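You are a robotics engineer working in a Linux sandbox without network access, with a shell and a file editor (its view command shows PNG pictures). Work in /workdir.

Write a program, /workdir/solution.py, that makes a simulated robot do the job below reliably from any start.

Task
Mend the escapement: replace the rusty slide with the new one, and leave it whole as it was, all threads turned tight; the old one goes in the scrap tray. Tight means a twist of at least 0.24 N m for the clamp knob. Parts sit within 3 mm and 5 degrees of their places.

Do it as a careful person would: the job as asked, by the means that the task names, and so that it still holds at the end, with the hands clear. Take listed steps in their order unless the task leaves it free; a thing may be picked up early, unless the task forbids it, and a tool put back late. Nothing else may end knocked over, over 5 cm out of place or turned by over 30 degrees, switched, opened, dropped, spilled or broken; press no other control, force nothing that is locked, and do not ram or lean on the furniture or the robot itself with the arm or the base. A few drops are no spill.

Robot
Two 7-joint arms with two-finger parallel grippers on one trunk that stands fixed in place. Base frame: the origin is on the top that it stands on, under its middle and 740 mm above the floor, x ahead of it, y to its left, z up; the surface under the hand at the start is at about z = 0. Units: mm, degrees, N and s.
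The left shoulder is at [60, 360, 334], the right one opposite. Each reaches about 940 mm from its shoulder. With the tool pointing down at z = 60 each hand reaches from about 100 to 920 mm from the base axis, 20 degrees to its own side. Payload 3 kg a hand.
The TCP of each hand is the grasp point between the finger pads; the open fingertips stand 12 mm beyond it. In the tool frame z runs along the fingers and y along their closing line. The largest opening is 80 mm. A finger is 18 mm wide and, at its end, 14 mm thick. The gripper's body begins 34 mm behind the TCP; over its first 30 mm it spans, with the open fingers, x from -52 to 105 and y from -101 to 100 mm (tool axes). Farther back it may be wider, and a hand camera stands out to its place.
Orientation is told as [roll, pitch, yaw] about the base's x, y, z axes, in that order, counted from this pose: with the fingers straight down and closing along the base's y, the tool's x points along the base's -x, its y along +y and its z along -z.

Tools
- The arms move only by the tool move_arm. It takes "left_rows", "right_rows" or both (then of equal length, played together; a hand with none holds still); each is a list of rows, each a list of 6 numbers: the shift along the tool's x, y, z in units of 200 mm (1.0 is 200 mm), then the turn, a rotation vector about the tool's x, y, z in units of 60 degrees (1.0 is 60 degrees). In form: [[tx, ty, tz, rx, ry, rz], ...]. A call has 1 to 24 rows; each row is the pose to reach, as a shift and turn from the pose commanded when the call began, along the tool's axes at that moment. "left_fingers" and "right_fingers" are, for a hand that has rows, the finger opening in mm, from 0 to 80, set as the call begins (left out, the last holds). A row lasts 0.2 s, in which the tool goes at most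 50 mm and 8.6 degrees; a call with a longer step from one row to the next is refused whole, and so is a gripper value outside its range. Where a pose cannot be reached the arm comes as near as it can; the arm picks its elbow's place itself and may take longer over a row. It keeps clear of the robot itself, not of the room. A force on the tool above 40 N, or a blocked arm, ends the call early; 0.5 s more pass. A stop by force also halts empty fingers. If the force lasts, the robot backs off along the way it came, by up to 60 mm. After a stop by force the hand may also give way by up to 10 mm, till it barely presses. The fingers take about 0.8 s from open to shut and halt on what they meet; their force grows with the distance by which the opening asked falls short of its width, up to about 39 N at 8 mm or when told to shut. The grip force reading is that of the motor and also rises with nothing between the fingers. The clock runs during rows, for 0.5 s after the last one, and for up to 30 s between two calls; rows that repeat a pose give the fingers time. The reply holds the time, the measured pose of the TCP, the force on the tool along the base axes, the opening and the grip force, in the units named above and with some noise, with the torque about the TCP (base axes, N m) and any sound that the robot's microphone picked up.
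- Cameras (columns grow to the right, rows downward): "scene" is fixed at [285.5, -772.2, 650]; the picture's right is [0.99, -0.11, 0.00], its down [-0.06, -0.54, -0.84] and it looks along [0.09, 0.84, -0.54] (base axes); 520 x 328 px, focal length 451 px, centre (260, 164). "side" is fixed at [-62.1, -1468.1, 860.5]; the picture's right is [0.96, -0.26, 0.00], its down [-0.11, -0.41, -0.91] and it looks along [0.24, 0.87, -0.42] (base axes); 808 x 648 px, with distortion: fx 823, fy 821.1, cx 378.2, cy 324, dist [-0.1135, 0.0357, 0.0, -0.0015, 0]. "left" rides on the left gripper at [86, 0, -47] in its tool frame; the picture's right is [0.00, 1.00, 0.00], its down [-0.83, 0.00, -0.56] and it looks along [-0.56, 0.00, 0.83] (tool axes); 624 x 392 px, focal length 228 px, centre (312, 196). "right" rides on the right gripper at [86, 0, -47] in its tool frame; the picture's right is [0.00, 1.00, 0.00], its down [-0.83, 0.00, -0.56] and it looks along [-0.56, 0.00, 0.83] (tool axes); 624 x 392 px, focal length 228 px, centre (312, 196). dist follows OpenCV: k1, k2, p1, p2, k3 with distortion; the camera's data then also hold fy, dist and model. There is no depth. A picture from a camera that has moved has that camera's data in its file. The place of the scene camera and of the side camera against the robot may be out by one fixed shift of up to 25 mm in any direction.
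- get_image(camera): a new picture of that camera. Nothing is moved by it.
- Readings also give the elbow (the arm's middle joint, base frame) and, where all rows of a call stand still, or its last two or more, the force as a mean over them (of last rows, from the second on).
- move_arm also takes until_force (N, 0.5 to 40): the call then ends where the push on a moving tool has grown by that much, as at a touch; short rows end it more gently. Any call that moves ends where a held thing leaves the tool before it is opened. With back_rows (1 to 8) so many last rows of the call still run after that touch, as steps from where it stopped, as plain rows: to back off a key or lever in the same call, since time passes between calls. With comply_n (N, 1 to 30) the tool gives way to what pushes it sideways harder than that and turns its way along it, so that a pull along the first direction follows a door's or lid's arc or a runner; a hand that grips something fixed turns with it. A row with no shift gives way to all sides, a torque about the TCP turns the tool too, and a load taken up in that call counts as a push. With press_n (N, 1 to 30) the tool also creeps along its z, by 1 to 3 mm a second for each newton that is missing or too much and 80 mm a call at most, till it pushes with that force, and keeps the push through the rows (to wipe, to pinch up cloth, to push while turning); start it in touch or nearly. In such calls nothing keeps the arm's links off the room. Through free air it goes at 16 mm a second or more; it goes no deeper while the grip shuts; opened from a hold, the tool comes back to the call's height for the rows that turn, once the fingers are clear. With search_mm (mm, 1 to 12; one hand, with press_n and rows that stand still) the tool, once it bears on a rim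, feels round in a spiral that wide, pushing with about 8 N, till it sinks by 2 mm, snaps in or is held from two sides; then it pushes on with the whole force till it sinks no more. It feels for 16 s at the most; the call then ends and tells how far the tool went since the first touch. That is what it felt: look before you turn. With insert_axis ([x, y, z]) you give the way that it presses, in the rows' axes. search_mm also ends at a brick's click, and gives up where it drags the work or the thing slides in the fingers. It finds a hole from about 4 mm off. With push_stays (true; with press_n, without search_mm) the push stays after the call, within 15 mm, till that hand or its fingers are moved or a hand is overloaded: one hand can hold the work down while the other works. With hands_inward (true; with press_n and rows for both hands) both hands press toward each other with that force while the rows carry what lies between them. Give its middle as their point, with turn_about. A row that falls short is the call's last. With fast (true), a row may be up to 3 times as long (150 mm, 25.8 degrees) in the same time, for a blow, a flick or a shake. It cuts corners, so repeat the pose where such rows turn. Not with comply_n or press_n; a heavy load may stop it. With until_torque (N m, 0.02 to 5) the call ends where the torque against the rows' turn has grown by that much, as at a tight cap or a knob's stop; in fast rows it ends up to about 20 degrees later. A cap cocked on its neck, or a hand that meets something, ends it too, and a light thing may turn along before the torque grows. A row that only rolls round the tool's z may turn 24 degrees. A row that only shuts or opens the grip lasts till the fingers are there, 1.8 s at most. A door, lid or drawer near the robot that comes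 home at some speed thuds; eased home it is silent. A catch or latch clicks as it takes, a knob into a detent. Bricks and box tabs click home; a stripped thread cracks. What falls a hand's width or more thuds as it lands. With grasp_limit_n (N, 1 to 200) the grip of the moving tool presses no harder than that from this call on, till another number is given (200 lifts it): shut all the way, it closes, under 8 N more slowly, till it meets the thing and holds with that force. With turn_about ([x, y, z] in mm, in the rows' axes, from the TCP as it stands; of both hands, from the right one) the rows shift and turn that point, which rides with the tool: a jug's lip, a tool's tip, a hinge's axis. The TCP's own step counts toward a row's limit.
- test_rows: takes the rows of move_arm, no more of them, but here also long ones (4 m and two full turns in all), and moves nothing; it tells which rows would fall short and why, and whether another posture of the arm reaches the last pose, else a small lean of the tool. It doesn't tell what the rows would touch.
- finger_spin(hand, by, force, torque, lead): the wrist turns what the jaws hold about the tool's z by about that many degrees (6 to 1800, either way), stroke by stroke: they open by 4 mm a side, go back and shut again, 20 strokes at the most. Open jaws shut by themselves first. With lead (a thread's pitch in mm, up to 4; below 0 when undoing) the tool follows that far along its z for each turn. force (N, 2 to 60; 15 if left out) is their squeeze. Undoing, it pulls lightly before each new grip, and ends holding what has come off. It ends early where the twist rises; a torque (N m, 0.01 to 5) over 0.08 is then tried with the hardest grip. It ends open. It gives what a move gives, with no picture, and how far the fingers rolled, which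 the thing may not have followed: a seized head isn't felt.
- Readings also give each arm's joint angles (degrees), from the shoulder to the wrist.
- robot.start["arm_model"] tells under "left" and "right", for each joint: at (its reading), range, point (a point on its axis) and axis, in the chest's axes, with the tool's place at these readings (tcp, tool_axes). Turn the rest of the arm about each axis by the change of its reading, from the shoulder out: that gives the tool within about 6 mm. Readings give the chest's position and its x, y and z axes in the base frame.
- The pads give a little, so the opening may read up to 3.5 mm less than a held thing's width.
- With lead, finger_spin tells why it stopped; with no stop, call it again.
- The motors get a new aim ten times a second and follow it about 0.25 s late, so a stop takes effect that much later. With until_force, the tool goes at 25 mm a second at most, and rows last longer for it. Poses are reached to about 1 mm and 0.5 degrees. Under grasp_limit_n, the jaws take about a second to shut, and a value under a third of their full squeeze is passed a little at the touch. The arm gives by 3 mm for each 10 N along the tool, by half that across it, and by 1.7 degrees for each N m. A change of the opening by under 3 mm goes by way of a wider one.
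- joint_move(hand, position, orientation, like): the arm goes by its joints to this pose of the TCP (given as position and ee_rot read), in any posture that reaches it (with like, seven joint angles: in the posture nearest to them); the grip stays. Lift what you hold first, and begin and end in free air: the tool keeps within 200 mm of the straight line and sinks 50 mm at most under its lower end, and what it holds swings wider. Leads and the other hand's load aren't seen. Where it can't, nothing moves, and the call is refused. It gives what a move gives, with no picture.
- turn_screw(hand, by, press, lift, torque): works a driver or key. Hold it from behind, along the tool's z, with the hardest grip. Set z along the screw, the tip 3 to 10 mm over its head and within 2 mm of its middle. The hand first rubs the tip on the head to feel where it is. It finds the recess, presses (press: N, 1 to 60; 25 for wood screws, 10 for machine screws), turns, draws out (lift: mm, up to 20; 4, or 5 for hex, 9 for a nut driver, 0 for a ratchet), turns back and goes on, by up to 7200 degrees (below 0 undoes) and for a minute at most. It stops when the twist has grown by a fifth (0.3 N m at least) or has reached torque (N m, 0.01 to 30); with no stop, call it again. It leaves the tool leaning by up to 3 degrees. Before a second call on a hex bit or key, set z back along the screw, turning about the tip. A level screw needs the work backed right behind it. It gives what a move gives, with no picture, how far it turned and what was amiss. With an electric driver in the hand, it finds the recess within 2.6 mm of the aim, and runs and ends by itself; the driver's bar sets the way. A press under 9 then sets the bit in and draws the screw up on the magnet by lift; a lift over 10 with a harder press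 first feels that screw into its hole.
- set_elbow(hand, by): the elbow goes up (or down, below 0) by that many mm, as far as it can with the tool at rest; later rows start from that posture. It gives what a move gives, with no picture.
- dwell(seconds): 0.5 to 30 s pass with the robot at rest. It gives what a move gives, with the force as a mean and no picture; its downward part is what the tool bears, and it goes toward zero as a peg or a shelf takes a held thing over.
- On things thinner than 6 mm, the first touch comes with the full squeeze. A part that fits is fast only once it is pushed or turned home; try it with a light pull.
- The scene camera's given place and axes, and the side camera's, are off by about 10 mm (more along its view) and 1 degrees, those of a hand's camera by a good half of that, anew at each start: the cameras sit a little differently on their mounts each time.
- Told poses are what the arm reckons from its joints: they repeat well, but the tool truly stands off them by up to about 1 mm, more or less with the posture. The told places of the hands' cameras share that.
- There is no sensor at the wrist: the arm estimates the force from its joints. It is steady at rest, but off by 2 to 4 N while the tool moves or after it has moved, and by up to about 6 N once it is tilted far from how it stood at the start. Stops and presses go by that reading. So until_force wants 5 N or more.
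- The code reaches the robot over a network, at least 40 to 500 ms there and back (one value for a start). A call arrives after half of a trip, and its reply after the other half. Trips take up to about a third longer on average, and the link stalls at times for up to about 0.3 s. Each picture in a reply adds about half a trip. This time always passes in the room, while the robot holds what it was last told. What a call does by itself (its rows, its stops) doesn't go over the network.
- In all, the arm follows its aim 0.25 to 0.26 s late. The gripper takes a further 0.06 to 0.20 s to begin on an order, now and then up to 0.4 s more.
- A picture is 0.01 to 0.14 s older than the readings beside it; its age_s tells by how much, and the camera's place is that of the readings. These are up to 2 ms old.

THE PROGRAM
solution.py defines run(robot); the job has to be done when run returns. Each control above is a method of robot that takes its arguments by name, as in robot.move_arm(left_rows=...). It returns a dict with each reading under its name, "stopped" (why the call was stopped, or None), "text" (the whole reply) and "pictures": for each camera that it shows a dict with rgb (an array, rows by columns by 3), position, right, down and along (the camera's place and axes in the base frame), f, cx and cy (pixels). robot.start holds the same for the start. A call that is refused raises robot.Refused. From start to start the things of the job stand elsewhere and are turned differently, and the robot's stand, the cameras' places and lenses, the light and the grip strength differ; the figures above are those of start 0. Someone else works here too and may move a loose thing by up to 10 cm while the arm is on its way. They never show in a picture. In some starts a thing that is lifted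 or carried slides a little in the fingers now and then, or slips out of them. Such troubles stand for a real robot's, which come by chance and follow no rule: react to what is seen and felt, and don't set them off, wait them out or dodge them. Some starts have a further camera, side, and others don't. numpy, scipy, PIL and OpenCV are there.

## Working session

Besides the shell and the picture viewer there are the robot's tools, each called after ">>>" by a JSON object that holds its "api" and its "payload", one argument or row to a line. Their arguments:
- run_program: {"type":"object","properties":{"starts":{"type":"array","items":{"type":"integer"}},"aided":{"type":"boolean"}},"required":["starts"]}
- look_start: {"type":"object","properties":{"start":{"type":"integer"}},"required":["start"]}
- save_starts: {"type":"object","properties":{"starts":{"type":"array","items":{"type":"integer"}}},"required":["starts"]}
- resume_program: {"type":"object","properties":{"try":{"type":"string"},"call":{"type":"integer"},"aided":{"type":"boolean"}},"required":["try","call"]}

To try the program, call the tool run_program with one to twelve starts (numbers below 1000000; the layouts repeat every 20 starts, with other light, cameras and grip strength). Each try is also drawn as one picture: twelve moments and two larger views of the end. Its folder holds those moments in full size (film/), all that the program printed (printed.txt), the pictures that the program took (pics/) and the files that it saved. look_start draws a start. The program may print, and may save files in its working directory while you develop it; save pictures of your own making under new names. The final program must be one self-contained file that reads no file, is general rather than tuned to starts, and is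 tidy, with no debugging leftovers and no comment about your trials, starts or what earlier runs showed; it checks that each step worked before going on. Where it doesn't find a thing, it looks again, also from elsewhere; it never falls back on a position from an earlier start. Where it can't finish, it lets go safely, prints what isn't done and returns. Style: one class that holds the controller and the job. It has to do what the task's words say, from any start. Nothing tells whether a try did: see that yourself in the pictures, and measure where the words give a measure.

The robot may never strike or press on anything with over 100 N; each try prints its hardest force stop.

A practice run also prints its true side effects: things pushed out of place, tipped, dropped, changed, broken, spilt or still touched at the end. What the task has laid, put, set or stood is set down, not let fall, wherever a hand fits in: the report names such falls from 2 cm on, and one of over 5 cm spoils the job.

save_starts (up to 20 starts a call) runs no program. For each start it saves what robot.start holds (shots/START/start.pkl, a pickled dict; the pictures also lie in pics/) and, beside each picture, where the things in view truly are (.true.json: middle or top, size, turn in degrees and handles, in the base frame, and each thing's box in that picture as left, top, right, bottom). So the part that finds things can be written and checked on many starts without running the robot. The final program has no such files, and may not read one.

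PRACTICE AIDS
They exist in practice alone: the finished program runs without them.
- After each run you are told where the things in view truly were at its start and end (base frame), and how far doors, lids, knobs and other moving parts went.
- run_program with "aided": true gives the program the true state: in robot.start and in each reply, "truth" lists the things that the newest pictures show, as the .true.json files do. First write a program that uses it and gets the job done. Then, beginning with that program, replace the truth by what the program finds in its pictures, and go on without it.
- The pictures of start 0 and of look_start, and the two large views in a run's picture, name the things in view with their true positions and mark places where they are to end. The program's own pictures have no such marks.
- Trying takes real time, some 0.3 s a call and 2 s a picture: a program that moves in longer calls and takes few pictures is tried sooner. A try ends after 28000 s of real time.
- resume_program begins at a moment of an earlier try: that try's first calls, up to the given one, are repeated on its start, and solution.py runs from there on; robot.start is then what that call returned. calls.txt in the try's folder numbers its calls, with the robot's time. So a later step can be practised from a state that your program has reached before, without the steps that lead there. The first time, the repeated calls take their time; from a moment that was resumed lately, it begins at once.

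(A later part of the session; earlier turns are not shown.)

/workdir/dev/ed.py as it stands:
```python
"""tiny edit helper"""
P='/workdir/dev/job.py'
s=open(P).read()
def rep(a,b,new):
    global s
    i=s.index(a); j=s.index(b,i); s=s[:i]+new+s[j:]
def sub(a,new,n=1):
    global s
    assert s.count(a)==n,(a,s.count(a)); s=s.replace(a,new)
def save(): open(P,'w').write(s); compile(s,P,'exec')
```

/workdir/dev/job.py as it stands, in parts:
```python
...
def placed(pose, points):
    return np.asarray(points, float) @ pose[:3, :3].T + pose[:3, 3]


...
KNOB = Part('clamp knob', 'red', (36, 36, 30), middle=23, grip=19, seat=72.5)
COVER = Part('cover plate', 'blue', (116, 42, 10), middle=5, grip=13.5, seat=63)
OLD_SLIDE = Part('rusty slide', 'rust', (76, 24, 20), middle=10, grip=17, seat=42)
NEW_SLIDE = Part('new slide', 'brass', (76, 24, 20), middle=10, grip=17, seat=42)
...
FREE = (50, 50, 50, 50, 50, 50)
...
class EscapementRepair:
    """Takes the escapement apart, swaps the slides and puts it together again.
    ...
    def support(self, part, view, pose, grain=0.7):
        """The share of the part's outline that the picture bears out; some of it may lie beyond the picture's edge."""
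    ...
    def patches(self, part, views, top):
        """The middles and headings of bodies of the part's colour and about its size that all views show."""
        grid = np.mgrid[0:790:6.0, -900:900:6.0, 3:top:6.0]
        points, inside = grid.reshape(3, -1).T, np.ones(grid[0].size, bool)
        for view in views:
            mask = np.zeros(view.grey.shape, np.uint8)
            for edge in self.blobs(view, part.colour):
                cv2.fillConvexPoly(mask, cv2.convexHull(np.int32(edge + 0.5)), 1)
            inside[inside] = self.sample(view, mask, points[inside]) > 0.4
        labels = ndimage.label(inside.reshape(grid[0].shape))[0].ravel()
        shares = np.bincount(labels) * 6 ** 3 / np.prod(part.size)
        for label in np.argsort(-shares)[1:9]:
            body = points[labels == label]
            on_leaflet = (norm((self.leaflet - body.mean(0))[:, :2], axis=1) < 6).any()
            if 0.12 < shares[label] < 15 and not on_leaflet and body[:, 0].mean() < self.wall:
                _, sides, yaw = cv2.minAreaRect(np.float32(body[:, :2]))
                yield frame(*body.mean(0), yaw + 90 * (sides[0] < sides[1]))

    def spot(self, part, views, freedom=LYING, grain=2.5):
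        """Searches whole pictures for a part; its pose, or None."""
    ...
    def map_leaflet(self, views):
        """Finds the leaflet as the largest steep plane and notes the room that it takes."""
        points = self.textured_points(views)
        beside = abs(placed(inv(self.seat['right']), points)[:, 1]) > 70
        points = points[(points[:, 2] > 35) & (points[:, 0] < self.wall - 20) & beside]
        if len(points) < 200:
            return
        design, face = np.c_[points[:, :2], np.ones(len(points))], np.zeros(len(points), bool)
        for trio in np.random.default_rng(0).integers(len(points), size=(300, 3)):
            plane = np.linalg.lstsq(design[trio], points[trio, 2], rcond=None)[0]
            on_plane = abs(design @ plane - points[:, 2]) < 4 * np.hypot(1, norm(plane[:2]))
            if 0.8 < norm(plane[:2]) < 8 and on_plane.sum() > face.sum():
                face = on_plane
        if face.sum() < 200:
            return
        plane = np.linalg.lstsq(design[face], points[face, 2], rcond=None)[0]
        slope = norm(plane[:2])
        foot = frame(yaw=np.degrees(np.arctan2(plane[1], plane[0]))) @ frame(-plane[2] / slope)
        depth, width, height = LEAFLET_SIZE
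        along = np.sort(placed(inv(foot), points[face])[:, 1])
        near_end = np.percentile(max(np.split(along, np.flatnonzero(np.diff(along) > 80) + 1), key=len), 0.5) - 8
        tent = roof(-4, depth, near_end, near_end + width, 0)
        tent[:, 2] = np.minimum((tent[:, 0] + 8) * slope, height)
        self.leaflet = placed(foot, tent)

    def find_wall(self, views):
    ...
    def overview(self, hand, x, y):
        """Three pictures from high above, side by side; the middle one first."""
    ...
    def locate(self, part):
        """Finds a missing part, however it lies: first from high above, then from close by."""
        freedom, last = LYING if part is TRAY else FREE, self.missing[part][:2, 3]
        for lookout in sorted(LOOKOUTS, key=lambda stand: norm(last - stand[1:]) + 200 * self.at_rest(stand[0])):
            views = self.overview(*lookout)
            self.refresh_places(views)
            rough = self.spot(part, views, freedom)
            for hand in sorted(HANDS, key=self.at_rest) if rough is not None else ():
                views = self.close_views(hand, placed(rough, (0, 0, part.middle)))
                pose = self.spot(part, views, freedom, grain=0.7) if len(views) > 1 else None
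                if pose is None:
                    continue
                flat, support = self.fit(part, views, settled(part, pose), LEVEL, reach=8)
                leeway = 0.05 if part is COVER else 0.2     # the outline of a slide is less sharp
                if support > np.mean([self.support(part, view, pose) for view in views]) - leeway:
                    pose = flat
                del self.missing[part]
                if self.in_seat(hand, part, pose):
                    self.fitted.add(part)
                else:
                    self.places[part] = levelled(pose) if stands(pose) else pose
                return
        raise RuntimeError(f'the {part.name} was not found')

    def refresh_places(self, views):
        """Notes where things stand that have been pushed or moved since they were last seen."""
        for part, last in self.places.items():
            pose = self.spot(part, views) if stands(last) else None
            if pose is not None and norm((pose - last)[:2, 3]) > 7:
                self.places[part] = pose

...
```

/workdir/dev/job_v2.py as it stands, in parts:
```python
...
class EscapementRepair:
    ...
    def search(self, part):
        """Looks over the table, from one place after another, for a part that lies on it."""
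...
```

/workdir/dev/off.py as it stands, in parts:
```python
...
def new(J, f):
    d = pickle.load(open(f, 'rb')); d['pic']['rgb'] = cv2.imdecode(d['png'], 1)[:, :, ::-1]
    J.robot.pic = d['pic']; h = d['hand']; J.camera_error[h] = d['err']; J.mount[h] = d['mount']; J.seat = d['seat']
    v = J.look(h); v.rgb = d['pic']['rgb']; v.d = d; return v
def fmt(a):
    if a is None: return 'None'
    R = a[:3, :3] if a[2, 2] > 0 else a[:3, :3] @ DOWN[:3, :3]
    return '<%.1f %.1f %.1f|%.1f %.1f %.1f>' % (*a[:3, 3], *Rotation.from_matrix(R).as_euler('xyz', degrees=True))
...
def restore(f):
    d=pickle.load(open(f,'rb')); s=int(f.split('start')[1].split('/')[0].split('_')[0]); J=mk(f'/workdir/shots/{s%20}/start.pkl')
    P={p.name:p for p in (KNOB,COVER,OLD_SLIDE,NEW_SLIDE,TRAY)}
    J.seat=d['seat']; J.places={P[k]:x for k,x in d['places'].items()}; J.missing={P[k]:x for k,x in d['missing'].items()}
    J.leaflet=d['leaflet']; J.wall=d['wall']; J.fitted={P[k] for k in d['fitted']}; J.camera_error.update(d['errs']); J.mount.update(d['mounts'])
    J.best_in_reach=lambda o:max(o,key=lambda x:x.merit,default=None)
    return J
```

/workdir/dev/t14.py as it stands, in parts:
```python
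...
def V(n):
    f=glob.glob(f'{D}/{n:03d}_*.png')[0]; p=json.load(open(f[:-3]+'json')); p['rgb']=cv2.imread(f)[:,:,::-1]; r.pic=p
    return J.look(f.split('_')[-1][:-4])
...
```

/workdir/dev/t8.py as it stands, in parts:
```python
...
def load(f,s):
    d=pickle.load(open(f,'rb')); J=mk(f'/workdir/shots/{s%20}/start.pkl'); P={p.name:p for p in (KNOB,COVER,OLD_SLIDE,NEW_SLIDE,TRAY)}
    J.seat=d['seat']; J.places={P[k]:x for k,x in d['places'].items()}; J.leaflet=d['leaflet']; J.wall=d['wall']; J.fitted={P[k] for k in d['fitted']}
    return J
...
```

View /workdir/v/a.png

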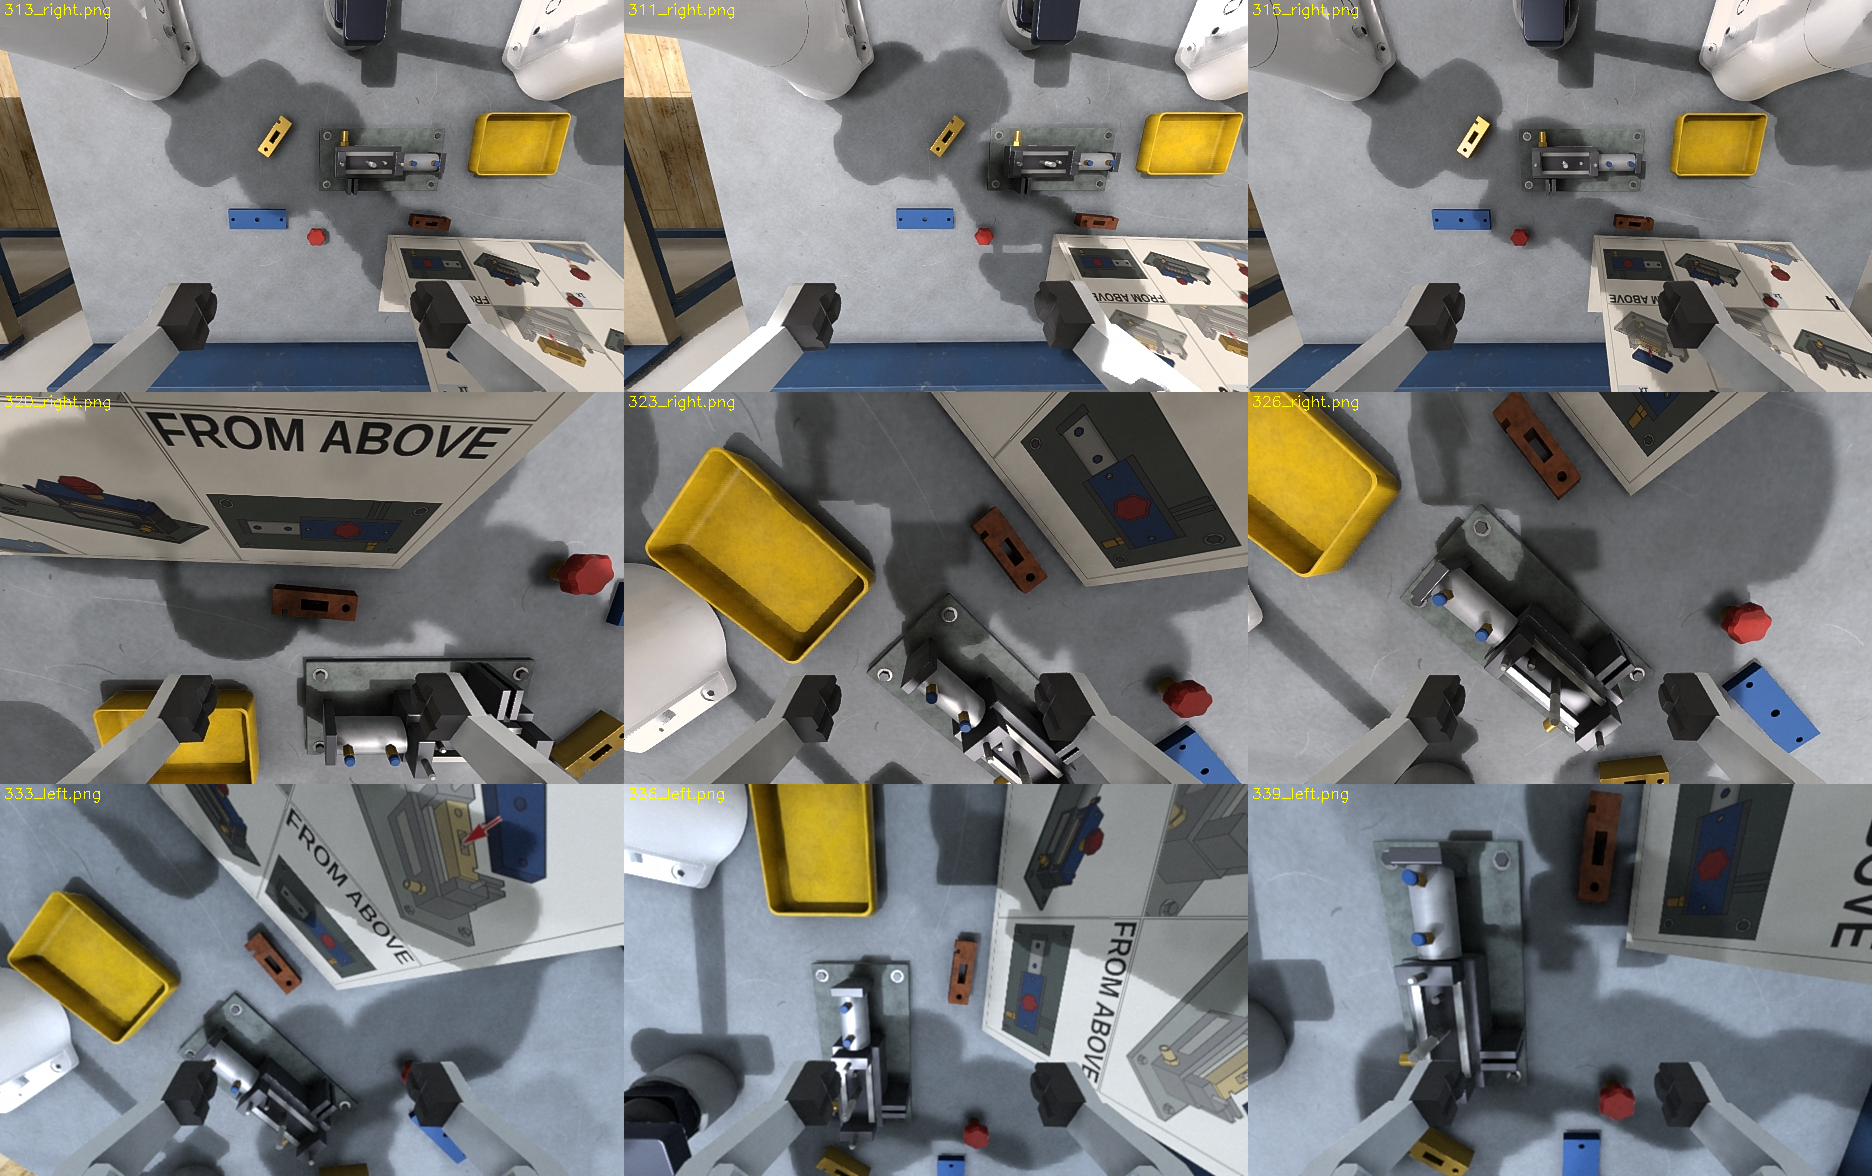

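```bash
cd /workdir; for s in 044_start206 045_start216 045_start218; do echo == $s; cat runs/$s/printed.txt | head; grep -n -i -E "stop|force" runs/$s/calls.txt | grep -v until_force | head -10; done; head -5 runs/044_start206/calls.txt | cut -c1-300
```

```text
== 044_start206
The escapement is mended.
== 045_start216
the cover plate is not between the fingers
The escapement is mended.
== 045_start218
The escapement is mended.
1 1.8 s move_arm
2 3.3 s joint_move
3 6.1 s move_arm
4 6.1 s get_image
5 8.3 s move_arm
```

```bash
cd /workdir; cat dev/wrap.py; cat dev/S; cat dev/L; cat dev/R.py; cat dev/go.py
```

```text
# ======== dev wrapper (not part of the final program)
import pickle as _pk, time as _tm, traceback as _tb
_DROP = None
import warnings; warnings.simplefilter("ignore")
_LOG = open('log.txt', 'w')
def _fmt(a):
    if isinstance(a, Part): return a.name
    if isinstance(a, np.ndarray) and a.shape == (4, 4):
        R = a[:3, :3] if a[2, 2] > 0 else a[:3, :3] @ DOWN[:3, :3]
        return '<%.1f %.1f %.1f|%.1f %.1f %.1f%s>' % (*a[:3, 3], *Rotation.from_matrix(R).as_euler('xyz', degrees=True), '' if a[2, 2] > 0 else ' v')
    if isinstance(a, SimpleNamespace): return 'view%s' % a.n if hasattr(a, 'n') else '{' + ' '.join(k + '=' + _fmt(DOWN @ x if k == 'hold' else x) for k, x in vars(a).items() if k not in ('above', 'spot')) + '}'
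    if isinstance(a, (list, tuple)): return '[' + ','.join(_fmt(x) for x in a[:5]) + (']' if len(a) <= 5 else '..]')
    if isinstance(a, (float, np.floating)): return '%.2f' % a
    if isinstance(a, np.ndarray): return str(np.round(a, 1).tolist()) if a.size < 8 else 'arr%s' % (a.shape,)
    return str(a)[:70]
class _Proxy:
    def __init__(s, r): s._r = r; s.start = r.start; s.Refused = r.Refused; s.n = 0; s.t = 0; s.depth = 0; s.truth = None; s.npic = 0; s.drops = 0; s.rng = np.random.default_rng(int(abs(sum(r.start['left_position'])) * 10) + int(_tm.time()))
    def log(s, *a): print('%5.0f' % s.t, ' ' * s.depth + ' '.join(str(x) for x in a), file=_LOG, flush=True)
    def __getattr__(s, name):
        def f(**kw):
            J = getattr(s, 'J', None); rows = name == 'move_arm' and J and J.held and J.held.part not in J.fitted and kw.get(J.held.hand + '_rows')
            if rows and len(kw) == 1 and len(rows) > 5 and _DROP and s.drops < _DROP[1] and s.rng.random() < _DROP[0] and J.holds():
                h = J.held.hand; k = int(s.rng.integers(2, len(rows) - 1)); s.drops += 1
                P = [motion(np.array(r) * (200, 200, 200, 60, 60, 60)) for r in rows]
                s._r.move_arm(**{h + '_rows': rows[:k]})
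                rest = [(step_between(P[k - 1], p) / (200, 200, 200, 60, 60, 60)).tolist() for p in [P[k - 1]] * int(s.rng.integers(1, 4)) + P[k:k + 3]]
                s._r.move_arm(**{h + '_rows': rest, h + '_fingers': min(J.held.width + 8, 80)})
                rep = s._r.move_arm(**{h + '_rows': [[0] * 6], h + '_fingers': 0}); s.n += 3
                rep['stopped'] = 'test rig drop'; s.log('RIG DROP', J.held.part.name, k, len(rows)); s.t = rep['t']
                return rep
            rep = getattr(s._r, name)(**kw); s.n += 1
            s.t = rep.get('t', s.t)
            h = kw.get('hand') or ('left' if 'left_rows' in kw else 'right')
            if name == 'get_image':
                s.npic += 1
                s.last_pic = rep['pictures'][kw['camera']]
                if rep.get('truth'): s.truth = {t['name']: t for t in rep['truth'] if 'centre' in t}; s.log('   truth', [(k[:5], t['centre'], t['yaw'], t['tilt']) for k, t in s.truth.items() if k != 'leaflet'])
            elif name == 'test_rows':
                s.log('#%d test' % s.n, h, rep['text'][:260].replace('\n', ' '))
            else:
                extra = [l for l in rep['text'].split('\n') if not l.startswith(('left', 'right', 'chest', 't:', 'stop', 'head', 'truth'))]
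                s.log('#%d' % s.n, h[0].upper(), len(kw.get(h + '_rows', [])), {k: v for k, v in kw.items() if not k.endswith('rows')} or '', rep[h + '_position'], rep[h + '_ee_rot'], 'F', rep[h + '_force'], 'Tz', rep[h + '_ft_torque'][2], 'op', rep[h + '_opening'], rep[h + '_gripper_force'], 'j', [round(j) for j in rep[h + '_joint angles']], ('STOP ' + rep['stopped'][:110]) if rep.get('stopped') else '', extra or '')
            return rep
        return f
_QUIET = {'in_reach', 'ways_out', 'tcp', 'rows', 'play', 'move', 'polar', 'wrist_turn', 'obstacles', 'clearance', 'route', 'reaches', 'comfort', 'told_pose', 'camera', 'project', 'back_project', 'sample', 'blobs', 'off_outline', 'support', 'grip', 'opening', 'over_stud', 'feel_hold', 'set_fingers', 'turn_to', 'headroom', 'drawn_in', 'look', 'rise', 'roll', 'oriented', 'go', 'markings', 'resting', 'hidden', 'free_height', 'at_rest', 'stance', 'holds', 'suits', 'landing', 'square_grips', 'landings', 'patches', 'in_tray', 'to_do', 'attempt', 'advance', 'run', 'in_seat', 'descend', 'feel', 'let_go', 'close_on'}
def _wrap(name, fn):
    def g(self, *a, **k):
        px = self.robot
        if name == 'fit':
            t = _tm.process_time(); r = fn(self, *a, **k); px.log('fit', _fmt(a[0]), _fmt(a[1]), _fmt(a[2]), '->', _fmt(r), '%.1fs' % (_tm.process_time() - t)); return r
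        px.log('>', name, *[_fmt(x) if name not in ('best_in_reach', 'carry_over') else len(x) if isinstance(x, list) else '' for x in a], k or ''); px.depth += 1
        try: r = fn(self, *a, **k)
        except Exception as e:
            px.depth -= 1
            if not getattr(e, '_seen', 0): print('%.0f' % px.t, end=' '); px.log('!! raised in', name, repr(e)); e._seen = 1
            raise
        px.depth -= 1
        if name == 'see_hold': px.log('< hold', r, _fmt(DOWN @ self.held.pose))
        elif name == 'locate': px.log('< LOCATED', a[0].name, _fmt(self.places.get(a[0], 'seat')), 'TRUE', (px.truth or {}).get(a[0].name) and [px.truth[a[0].name][q] for q in ('centre', 'yaw', 'tilt')])
        elif name == 'calibrate': px.log('< calib', np.round(step_between(np.eye(4), self.camera_error[a[0]]), 2), _fmt(self.seat[a[0]]))
        elif name == 'find_wall': px.log('< wall', round(self.wall - self.seat['right'][0, 3]))
        elif name == 'map_leaflet': px.log('< leaflet', np.round(self.leaflet[[0, -1]]).tolist() if len(self.leaflet) else None)
        elif r is not None: px.log('<', name, _fmt(r))
        return r
    return g
for _n, _f in list(vars(EscapementRepair).items()):
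    if callable(_f) and not isinstance(_f, staticmethod) and not _n.startswith('_') and _n not in _QUIET:
        setattr(EscapementRepair, _n, _wrap(_n, _f))
_look = EscapementRepair.look
def _look2(self, hand):
    v = _look(self, hand); px = self.robot; v.n = px.n
    _pk.dump({'pic': {k: x for k, x in px.last_pic.items() if k != 'rgb'}, 'hand': hand, 'err': self.camera_error[hand], 'mount': self.mount.get(hand), 'tool': self.tcp(hand), 'leaflet': self.leaflet, 'wall': self.wall, 'missing': {p.name: x for p, x in self.missing.items()}, 'scrapped': self.scrapped, 'fitted': [p.name for p in self.fitted], 'errs': self.camera_error, 'mounts': self.mount, 'held2': self.held and {**vars(self.held), 'part': self.held.part.name}, 'seat': self.seat, 'places': {p.name: x for p, x in self.places.items()}, 'truth': px.truth, 'held': self.held and (self.held.part.name, self.held.pose), 'png': cv2.imencode('.png', np.ascontiguousarray(px.last_pic['rgb'][:, :, ::-1]))[1]}, open('v%03d.pkl' % v.n, 'wb'))
    return v
EscapementRepair.look = _look2
def _restore(J, d):
    P = {p.name: p for p in (KNOB, COVER, OLD_SLIDE, NEW_SLIDE, TRAY)}
    J.seat = d['seat']; J.places = {P[k]: x for k, x in d['places'].items()}
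    J.camera_error.update(d.get('errs', {d['hand']: d['err']})); J.mount.update(d.get('mounts', {d['hand']: d['mount']}))
    if 'leaflet' in d: J.leaflet = d['leaflet']; J.fitted = {P[k] for k in d['fitted']}
    J.wall = d.get('wall', d['seat']['right'][0, 3] + 445); J.missing = {P[k]: x for k, x in d.get('missing', {}).items()}; J.scrapped = d.get('scrapped', False)
    if d.get('held2'): J.held = SimpleNamespace(**{**d['held2'], 'part': P[d['held2']['part']]})
def run(robot):
    px = _Proxy(robot)
    try:
        if '_STATE' in globals():
            px.start = {**_STATE['start'], **robot.start}; px.n = _STATE['n']
            J = px.J = EscapementRepair(px); _restore(J, _STATE); _experiment(J, px)
        else: px.J = EscapementRepair(px); px.J.run()
    except Exception:
        px.log(_tb.format_exc()); print(_tb.format_exc()[-300:])
    print('t', px.t, 'calls', px.n)
#!/bin/bash
# S run start [t0 t1]: story of a run
awk -v a=${3:-0} -v b=${4:-99999} '$1+0>=a && $1+0<=b' /workdir/runs/$1_start$2/log.txt | grep -e LOCATED -e '!!' -e '< choose_grip' -e '< hold' -e 'RIG' -e '< carry_over' -e '> insert' -e '> lift_off' -e '> finish' -e '> unscrew' -e 'search_mm' -e Traceback -e 'STOP.*\(blocked\|above\|left the\)' | sed 's/  */ /g; s/, /,/g; s/\.0,/,/g; s/stopped in row/r/; s/; the commanded pose.*//; s/RuntimeError//; s/ opening=.*//' | cut -c1-${W:-190}
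#!/bin/bash
# L run start from to [t]: compact log between sim times
awk -v a=$3 -v b=$4 '$1+0>=a && $1+0<=b' /workdir/runs/$1_start$2/log.txt | { if [ "$5" = t ]; then cat; else grep -v -e ' truth ' -e ' fit '; fi; } | grep -v -e '> let_go' -e '> close_on' -e '> see_' -e '> feel' -e '< feel' | sed "s/'grasp_limit_n'/gl/; s/'[a-z]*_fingers'/f/; s/stopped in row/r/; s/the commanded pose.*//; s/the force on the tool changed.*/force/; s/  */ /g; s/, /,/g; s/\.0,/,/g" | cut -c1-${W:-200}
# R.py run_start view_no exp.py : solution.py that resumes with the state saved at that view (resume at call view_no-1)
import sys,pickle,base64,re
run,n,exp=sys.argv[1],int(sys.argv[2]),sys.argv[3]
d=pickle.load(open(f'/workdir/runs/{run}/v{n:03d}.pkl','rb')); d.pop('png')
s=int(run.split('start')[1].split('_')[0]); st=pickle.load(open(f'/workdir/shots/{s%20}/start.pkl','rb'))
d['start']={'arm_model':st['arm_model']}; d['n']=int(sys.argv[4]) if len(sys.argv)>4 else n-1
open('/workdir/solution.py','w').write(open('/workdir/dev/job.py').read()+open('/workdir/dev/wrap.py').read()+f"\nimport base64\n_STATE=_pk.loads(base64.b64decode({base64.b64encode(pickle.dumps(d))!r}))\n"+open(exp).read())
def _experiment(J, px):
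    J.run()
```

```bash
cd /workdir; cat > dev/t15.py <<'E'
# re-mapping the leaflet from every overview in logged runs
import sys,glob,re,time
from off import *
import collections
res=collections.defaultdict(list)
for D in sorted(glob.glob('/workdir/runs/04[0-3]_start*')):
    log=open(D+'/log.txt').read().split('\n')
    todo=[]
    for i,l in enumerate(log):
        m=re.search(r'> overview (\w+) (-?\d+) (-?\d+)',l)
        if m:
            for l2 in log[i+1:i+80]:
                m2=re.search(r'< overview \[view(\d+),view(\d+),view(\d+)\]',l2)
                if m2: todo.append((m.groups(),[int(x) for x in m2.groups()])); break
                if '!!' in l2: break
    for look,ns in todo[1:]:
        if len(res[look])>=14: continue
        J=restore(f'{D}/v{ns[0]:03d}.pkl'); L0=J.leaflet.copy()
        if not len(L0): continue
        vs=[new(J,f'{D}/v{n:03d}.pkl') for n in ns]
        t=time.time(); J.map_leaflet(vs); d=J.leaflet-L0
        res[look].append((D[-12:],d[0,:2].round(),d[-1,:2].round(),round(time.time()-t,1)))
for k,v in res.items():
    print(k)
    for x in v: print('  ',*x)
E
cd dev; timeout 560 python3 t15.py
```

```text
('left', '420', '-120')
   042_start135 [-5.  1.] [ 4. -2.] 1.8
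   042_start135 [-3.  1.] [ 4. -2.] 1.5
   042_start142 [3. 9.] [-3. 12.] 1.6
   043_start144 [  2. -11.] [-2. -8.] 1.2
   043_start145 [ 2. -3.] [ 2. -3.] 1.3
   043_start146 [ 2. 11.] [18.  6.] 1.6
   043_start149 [  0. -14.] [-22. -11.] 2.1
   043_start153 [  8. -13.] [ 16. -14.] 1.4
   043_start153 [  8. -10.] [ 16. -12.] 2.0
   043_start154 [ 7. 12.] [10.  9.] 1.5
('left', '340', '100')
   042_start135 [-7. 11.] [0. 8.] 1.6
('right', '420', '-70')
   042_start138 [0. 3.] [1. 2.] 1.6
   043_start145 [ 3. -4.] [ 6. -5.] 1.2
   043_start146 [0. 3.] [-2.  3.] 1.0
   043_start148 [1. 1.] [-3.  4.] 2.1
   043_start151 [3. 2.] [3. 2.] 1.6
   043_start151 [1. 1.] [2. 1.] 1.6
   043_start151 [2. 2.] [4. 1.] 1.3
   043_start151 [-0.  2.] [1. 2.] 1.8
('right', '260', '-70')
   043_start144 [ -2. -13.] [ -3. -12.] 1.4
   043_start144 [ -0. -13.] [ -2. -12.] 1.2
('right', '320', '-70')
   043_start147 [ 1. -2.] [-1.  0.] 1.6
   043_start147 [ 1. -0.] [ 2. -1.] 1.4
   043_start149 [ 4. -1.] [-3.  0.] 1.8
('right', '500', '-330')
   043_start148 [4. 3.] [-2.  6.] 1.6
```

```bash
cd /workdir; cat > dev/t16.py <<'E'
# would the low prints on the leaflet be taken for parts, if only its higher portion were ruled out?
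import sys,glob,re,time
from off import *
def extra(J,vs,grain,tag):
    L=J.leaflet
    for part in (KNOB,COVER,NEW_SLIDE,OLD_SLIDE):
        J.leaflet=L; a=[tuple(p[:3,3].round()) for p in EscapementRepair.patches(J,part,vs,125)]
        J.leaflet=L[L[:,2]>70]; b=[p for p in EscapementRepair.patches(J,part,vs,125) if tuple(p[:3,3].round()) not in a]
        if b:
            J.patches=lambda *x:iter(b); pose=J.spot(part,vs,FREE,grain); del J.patches
            print(tag,part.name,[p[:3,3].round() for p in b],fmt(pose),None if pose is None else round(np.mean([J.support(part,v,pose,grain) for v in vs]),2),flush=True)
    J.leaflet=L
import t14
for nn,g in (((313,311,315),2.5),((320,323,326),.7),((333,336,339),.7)): extra(t14.J,[t14.V(n) for n in nn],g,str(nn))
n=0
for D in sorted(glob.glob('/workdir/runs/04[2-3]_start*')):
    for m in re.finditer(r'< (overview|close_views) \[view(\d+),view(\d+),view(\d+)\]',open(D+'/log.txt').read()):
        ns=[int(x) for x in m.groups()[1:]]
        J=restore(f'{D}/v{ns[0]:03d}.pkl') if ns[0]>30 else None
        if J is None or not len(J.leaflet): continue
        extra(J,[new(J,f'{D}/v{k:03d}.pkl') for k in ns],2.5 if m.group(1)=='overview' else .7,D[-12:]+' '+m.group(1)+str(ns)); n+=1
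print(n)
E
cd dev; timeout 570 python3 t16.py
```

```text
right 0.8146209564716769
left 0.8121033730794474
[[358.  95.   7.]
 [599. 516. 270.]]
(320, 323, 326) rusty slide [array([365., 170.,  21.])] <374.9 170.5 13.5|-84.4 -0.4 84.7> 0.77
(333, 336, 339) rusty slide [array([365., 170.,  24.])] <374.4 170.4 15.1|-84.3 3.0 84.0> 0.88
043_start149 overview[129, 127, 131] clamp knob [array([525., 162.,  62.])] None None
043_start149 overview[129, 127, 131] cover plate [array([518., 176.,  67.])] <530.5 181.6 34.9|38.7 49.6 66.2> 0.64
50
```

```bash
cd /workdir; cat > dev/t17.py <<'E'
from t14 import *
np.set_printoptions(precision=1,suppress=True,linewidth=200)
P={n:json.load(open(glob.glob(f'{D}/{n:03d}_*.json')[0]))['position'] for n in ns}
hi=[n for n in ns if P[n][2]>380 and n>300]
L0=J.leaflet.copy(); seen=set()
for i in range(0,min(len(hi),60),3):
    nn=[hi[i+1],hi[i],hi[i+2]]; key=tuple(np.round(np.array(P[nn[0]])/20))
    if key in seen: continue
    seen.add(key); J.leaflet=L0; vs=[V(n) for n in nn]; J.map_leaflet(vs)
    print(nn,vs[0].hand,np.round(P[nn[0]]),(J.leaflet-L0)[[0,-1]].ravel(),'same' if J.leaflet is L0 else '')
E
cd dev; timeout 570 python3 t17.py
```

```text
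right 0.8146209564716769
left 0.8121033730794474
[[358.  95.   7.]
 [599. 516. 270.]]
[313, 311, 315] right [197. -70. 454.] [23.7 -3.7 -0.6 -0.7  9.4  0. ] Traceback (most recent call last):
  File "/workdir/dev/t17.py", line 10, in <module>
    print(nn,vs[0].hand,np.round(P[nn[0]]),(J.leaflet-L0)[[0,-1]].ravel(),'same' if J.leaflet is L0 else '')
                                            ~~~~~~~~~^~~
ValueError: operands could not be broadcast together with shapes (1539,3) (1512,3) 
```

```bash
cd /workdir/dev; sed -i 's/(J.leaflet-L0)\[\[0,-1\]\].ravel()/(J.leaflet[[0,-1]]-L0[[0,-1]]).ravel()/' t17.py; timeout 570 python3 t17.py
```

```text
right 0.8146209564716769
left 0.8121033730794474
[[358.  95.   7.]
 [599. 516. 270.]]
[313, 311, 315] right [197. -70. 454.] [23.7 -3.7 -0.6 -0.7  9.4  0. ] 
[346, 344, 349] right [256. -69. 454.] [25.2 -3.9 -0.2  2.5  8.3  0. ] 
[379, 377, 382] right [356. -70. 454.] [ 26.4 -13.6   0.    6.6  -2.8   0. ] 
[389, 387, 391] left [275. 100. 454.] [ 26.4 -15.4  -0.1  13.6  -8.3   0. ] 
[396, 394, 399] left [265. 560. 454.] [ 23.6 -12.9  -0.    8.6  -4.7   0. ] 
[429, 427, 431] left [ 356. -121.  454.] [ 28.8 -15.2  -0.   16.2  -8.3   0. ] 
[438, 436, 440] right [ 436. -329.  454.] [  102.8  -837.7    -3.3  -574.  -1045.5   -82.2] 
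[444, 442, 446] right [ 376. -600.  454.] [   50.2 -1167.3     0.1    12.8 -1147.9     0. ] 
[451, 449, 453] right [197. -70. 454.] [22.8 -6.1 -0.6  0.2  6.   0. ] 
[516, 514, 518] right [356. -70. 454.] [ 26.4 -13.2  -0.    6.1  -2.2   0. ] 
[619, 617, 621] right [256. -70. 454.] [26.3 -4.6 -0.1 -0.6  9.7  0. ] 
```

```bash
cd /workdir/dev; python3 - <<'E'
from ed import *
sub("""            on_leaflet = (norm((self.leaflet - body.mean(0))[:, :2], axis=1) < 6).any()
            if 0.12 < shares[label] < 15 and not on_leaflet and body[:, 0].mean() < self.wall:
""","""            printed = (norm(self.leaflet[self.leaflet[:, 2] > 40, :2] - body.mean(0)[:2], axis=1) < 6).any()
            if 0.12 < shares[label] < 15 and not printed and body[:, 0].mean() < self.wall:
""")
sub('''        """Finds the leaflet as the largest steep plane and notes the room that it takes."""''',
    '''        """Finds the leaflet as the largest steep plane, near its last place if any, and notes the room it takes."""''')
sub("""        self.leaflet = placed(foot, tent)
""","""        if not len(self.leaflet) or norm(placed(foot, tent[0]) - self.leaflet[0]) < 120:
            self.leaflet = placed(foot, tent)
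""")
sub("""            views = self.overview(*lookout)
            self.refresh_places(views)
""","""            views = self.overview(*lookout)
            self.map_leaflet(views)
            self.refresh_places(views)
""")
save()
E
python3 unused.py; ./mk
```

```text
[] 1320
```

>>> {"api": "run_program", "payload": {
  "starts": [210,206,216,218],
  "aided": true
}}

```text
start 210: the program ran to its end; ended at 534 s after 328 calls; force stops 0; side effects: none; picture: runs/046_start210/film.png
truly, at the start (base frame, mm): new slide middle [196.0, -137.0, 10.0], turned 143.0 degrees; cover plate middle [240.0, 30.0, 68.0], turned -90.0 degrees; clamp knob middle [240.0, 30.0, 87.0], turned -90.0 degrees; scrap tray top [210.0, 310.0, 4.0], turned -90.0 degrees; leaflet middle [484.0, 296.0, 133.0], turned -95.0 degrees; scrap tray middle [210.0, 310.0, 15.0], turned -90.0 degrees
truly, at the end (base frame, mm): new slide middle [240.0, 30.0, 52.0], turned -90.0 degrees; cover plate middle [241.0, 31.0, 68.0], turned -90.0 degrees; clamp knob middle [240.0, 30.0, 87.0], turned -1.0 degrees; rusty slide middle [210.0, 300.0, 14.0], turned -29.0 degrees; scrap tray top [210.0, 310.0, 4.0], turned -90.0 degrees; scrap tray middle [210.0, 310.0, 15.0], turned -90.0 degrees; leaflet middle [484.0, 296.0, 133.0], turned -95.0 degrees
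The escapement is mended.
t 533.9 calls 328

start 206: the program ran to its end; ended at 471 s after 317 calls; force stops 0; side effects: none; picture: runs/046_start206/film.png
truly, at the start (base frame, mm): new slide middle [456.0, -118.0, 10.0], turned -114.0 degrees; cover plate middle [290.0, -70.0, 68.0], turned -90.0 degrees; clamp knob middle [290.0, -70.0, 87.0], turned -90.0 degrees; scrap tray top [260.0, 210.0, 4.0], turned -90.0 degrees; leaflet middle [536.0, 185.0, 133.0], turned -84.0 degrees; scrap tray middle [260.0, 210.0, 15.0], turned -90.0 degrees
truly, at the end (base frame, mm): new slide middle [290.0, -70.0, 52.0], turned -90.0 degrees; cover plate middle [291.0, -70.0, 68.0], turned -90.0 degrees; clamp knob middle [290.0, -70.0, 87.0], turned 5.0 degrees; rusty slide middle [260.0, 210.0, 14.0], turned -29.0 degrees; scrap tray top [260.0, 210.0, 4.0], turned -90.0 degrees; scrap tray middle [260.0, 210.0, 15.0], turned -90.0 degrees; leaflet middle [536.0, 185.0, 133.0], turned -84.0 degrees
The escapement is mended.
t 470.9 calls 317

start 216: the program ran to its end; ended at 731 s after 430 calls; force stops 0; side effects: none; picture: runs/046_start216/film.png
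truly, at the start (base frame, mm): new slide middle [417.0, -81.0, 10.0], turned -63.0 degrees; cover plate middle [290.0, -120.0, 68.0], turned -90.0 degrees; clamp knob middle [290.0, -120.0, 87.0], turned -90.0 degrees; rusty slide middle [290.0, -120.0, 52.0], turned -90.0 degrees; scrap tray top [260.0, 160.0, 4.0], turned -90.0 degrees; leaflet middle [483.0, 236.0, 133.0], turned -92.0 degrees
truly, at the end (base frame, mm): new slide middle [290.0, -119.0, 52.0], turned -89.0 degrees; cover plate middle [290.0, -120.0, 68.0], turned -90.0 degrees; clamp knob middle [290.0, -120.0, 87.0], turned -116.0 degrees; rusty slide middle [262.0, 159.0, 14.0], turned -150.0 degrees; scrap tray top [260.0, 160.0, 4.0], turned -90.0 degrees; scrap tray middle [260.0, 160.0, 15.0], turned -90.0 degrees
353 the left hand did not arrive (stopped in row 14 (left hand): the held thing left the tool; the commanded pose is now the measured one)
The escapement is mended.
t 731.3 calls 430

start 218: the program ran to its end; ended at 587 s after 342 calls; force stops 0; side effects: none; picture: runs/046_start218/film.png
truly, at the start (base frame, mm): new slide middle [533.0, -27.0, 10.0], turned -96.0 degrees; cover plate middle [340.0, -20.0, 68.0], turned -90.0 degrees; clamp knob middle [340.0, -20.0, 87.0], turned -90.0 degrees; scrap tray top [310.0, 260.0, 4.0], turned -90.0 degrees; leaflet middle [541.0, 253.0, 133.0], turned -86.0 degrees; scrap tray middle [310.0, 260.0, 15.0], turned -90.0 degrees
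truly, at the end (base frame, mm): new slide middle [340.0, -19.0, 52.0], turned -90.0 degrees; cover plate middle [341.0, -20.0, 68.0], turned -90.0 degrees; clamp knob middle [340.0, -20.0, 87.0], turned 5.0 degrees; rusty slide middle [310.0, 259.0, 14.0], turned -150.0 degrees; scrap tray top [310.0, 260.0, 4.0], turned -90.0 degrees; leaflet middle [541.0, 253.0, 133.0], turned -86.0 degrees; scrap tray middle [310.0, 260.0, 15.0], turned -90.0 degrees
283 the new slide has moved
The escapement is mended.
t 587.1 calls 342
```

```bash
cd /workdir; grep -h -o "STOP .*" runs/04*/log.txt runs/03[5-9]*/log.txt | sed 's/[0-9.]\+/N/g; s/left\|right/H/g' | cut -c1-110 | sort | uniq -c | sort -rn | head -20
```

```text
    283 STOP stopped in row N (H hand): the force on the tool changed by as much as was asked; the commanded pose now 
    278 STOP stopped in row N (H hand): the torque grew by the amount asked; the commanded pose is now the measured on
     28 STOP stopped in row N (H hand): it sank and bears again, or is held from two sides; the commanded pose is now 
     14 STOP stopped in row N (H hand): the held thing H the tool; the commanded pose is now the measured one 
      4 STOP stopped in row N (H hand): the force on the tool passed its limit at N N (the readings are from after the
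      2 STOP stopped (H hand): the force on the tool passed its limit at N N (the readings are from after the stop); t
      1 STOP stopped in row N (H hand): the held thing H the tool; the commanded pose is now the measured one ['heard:
```

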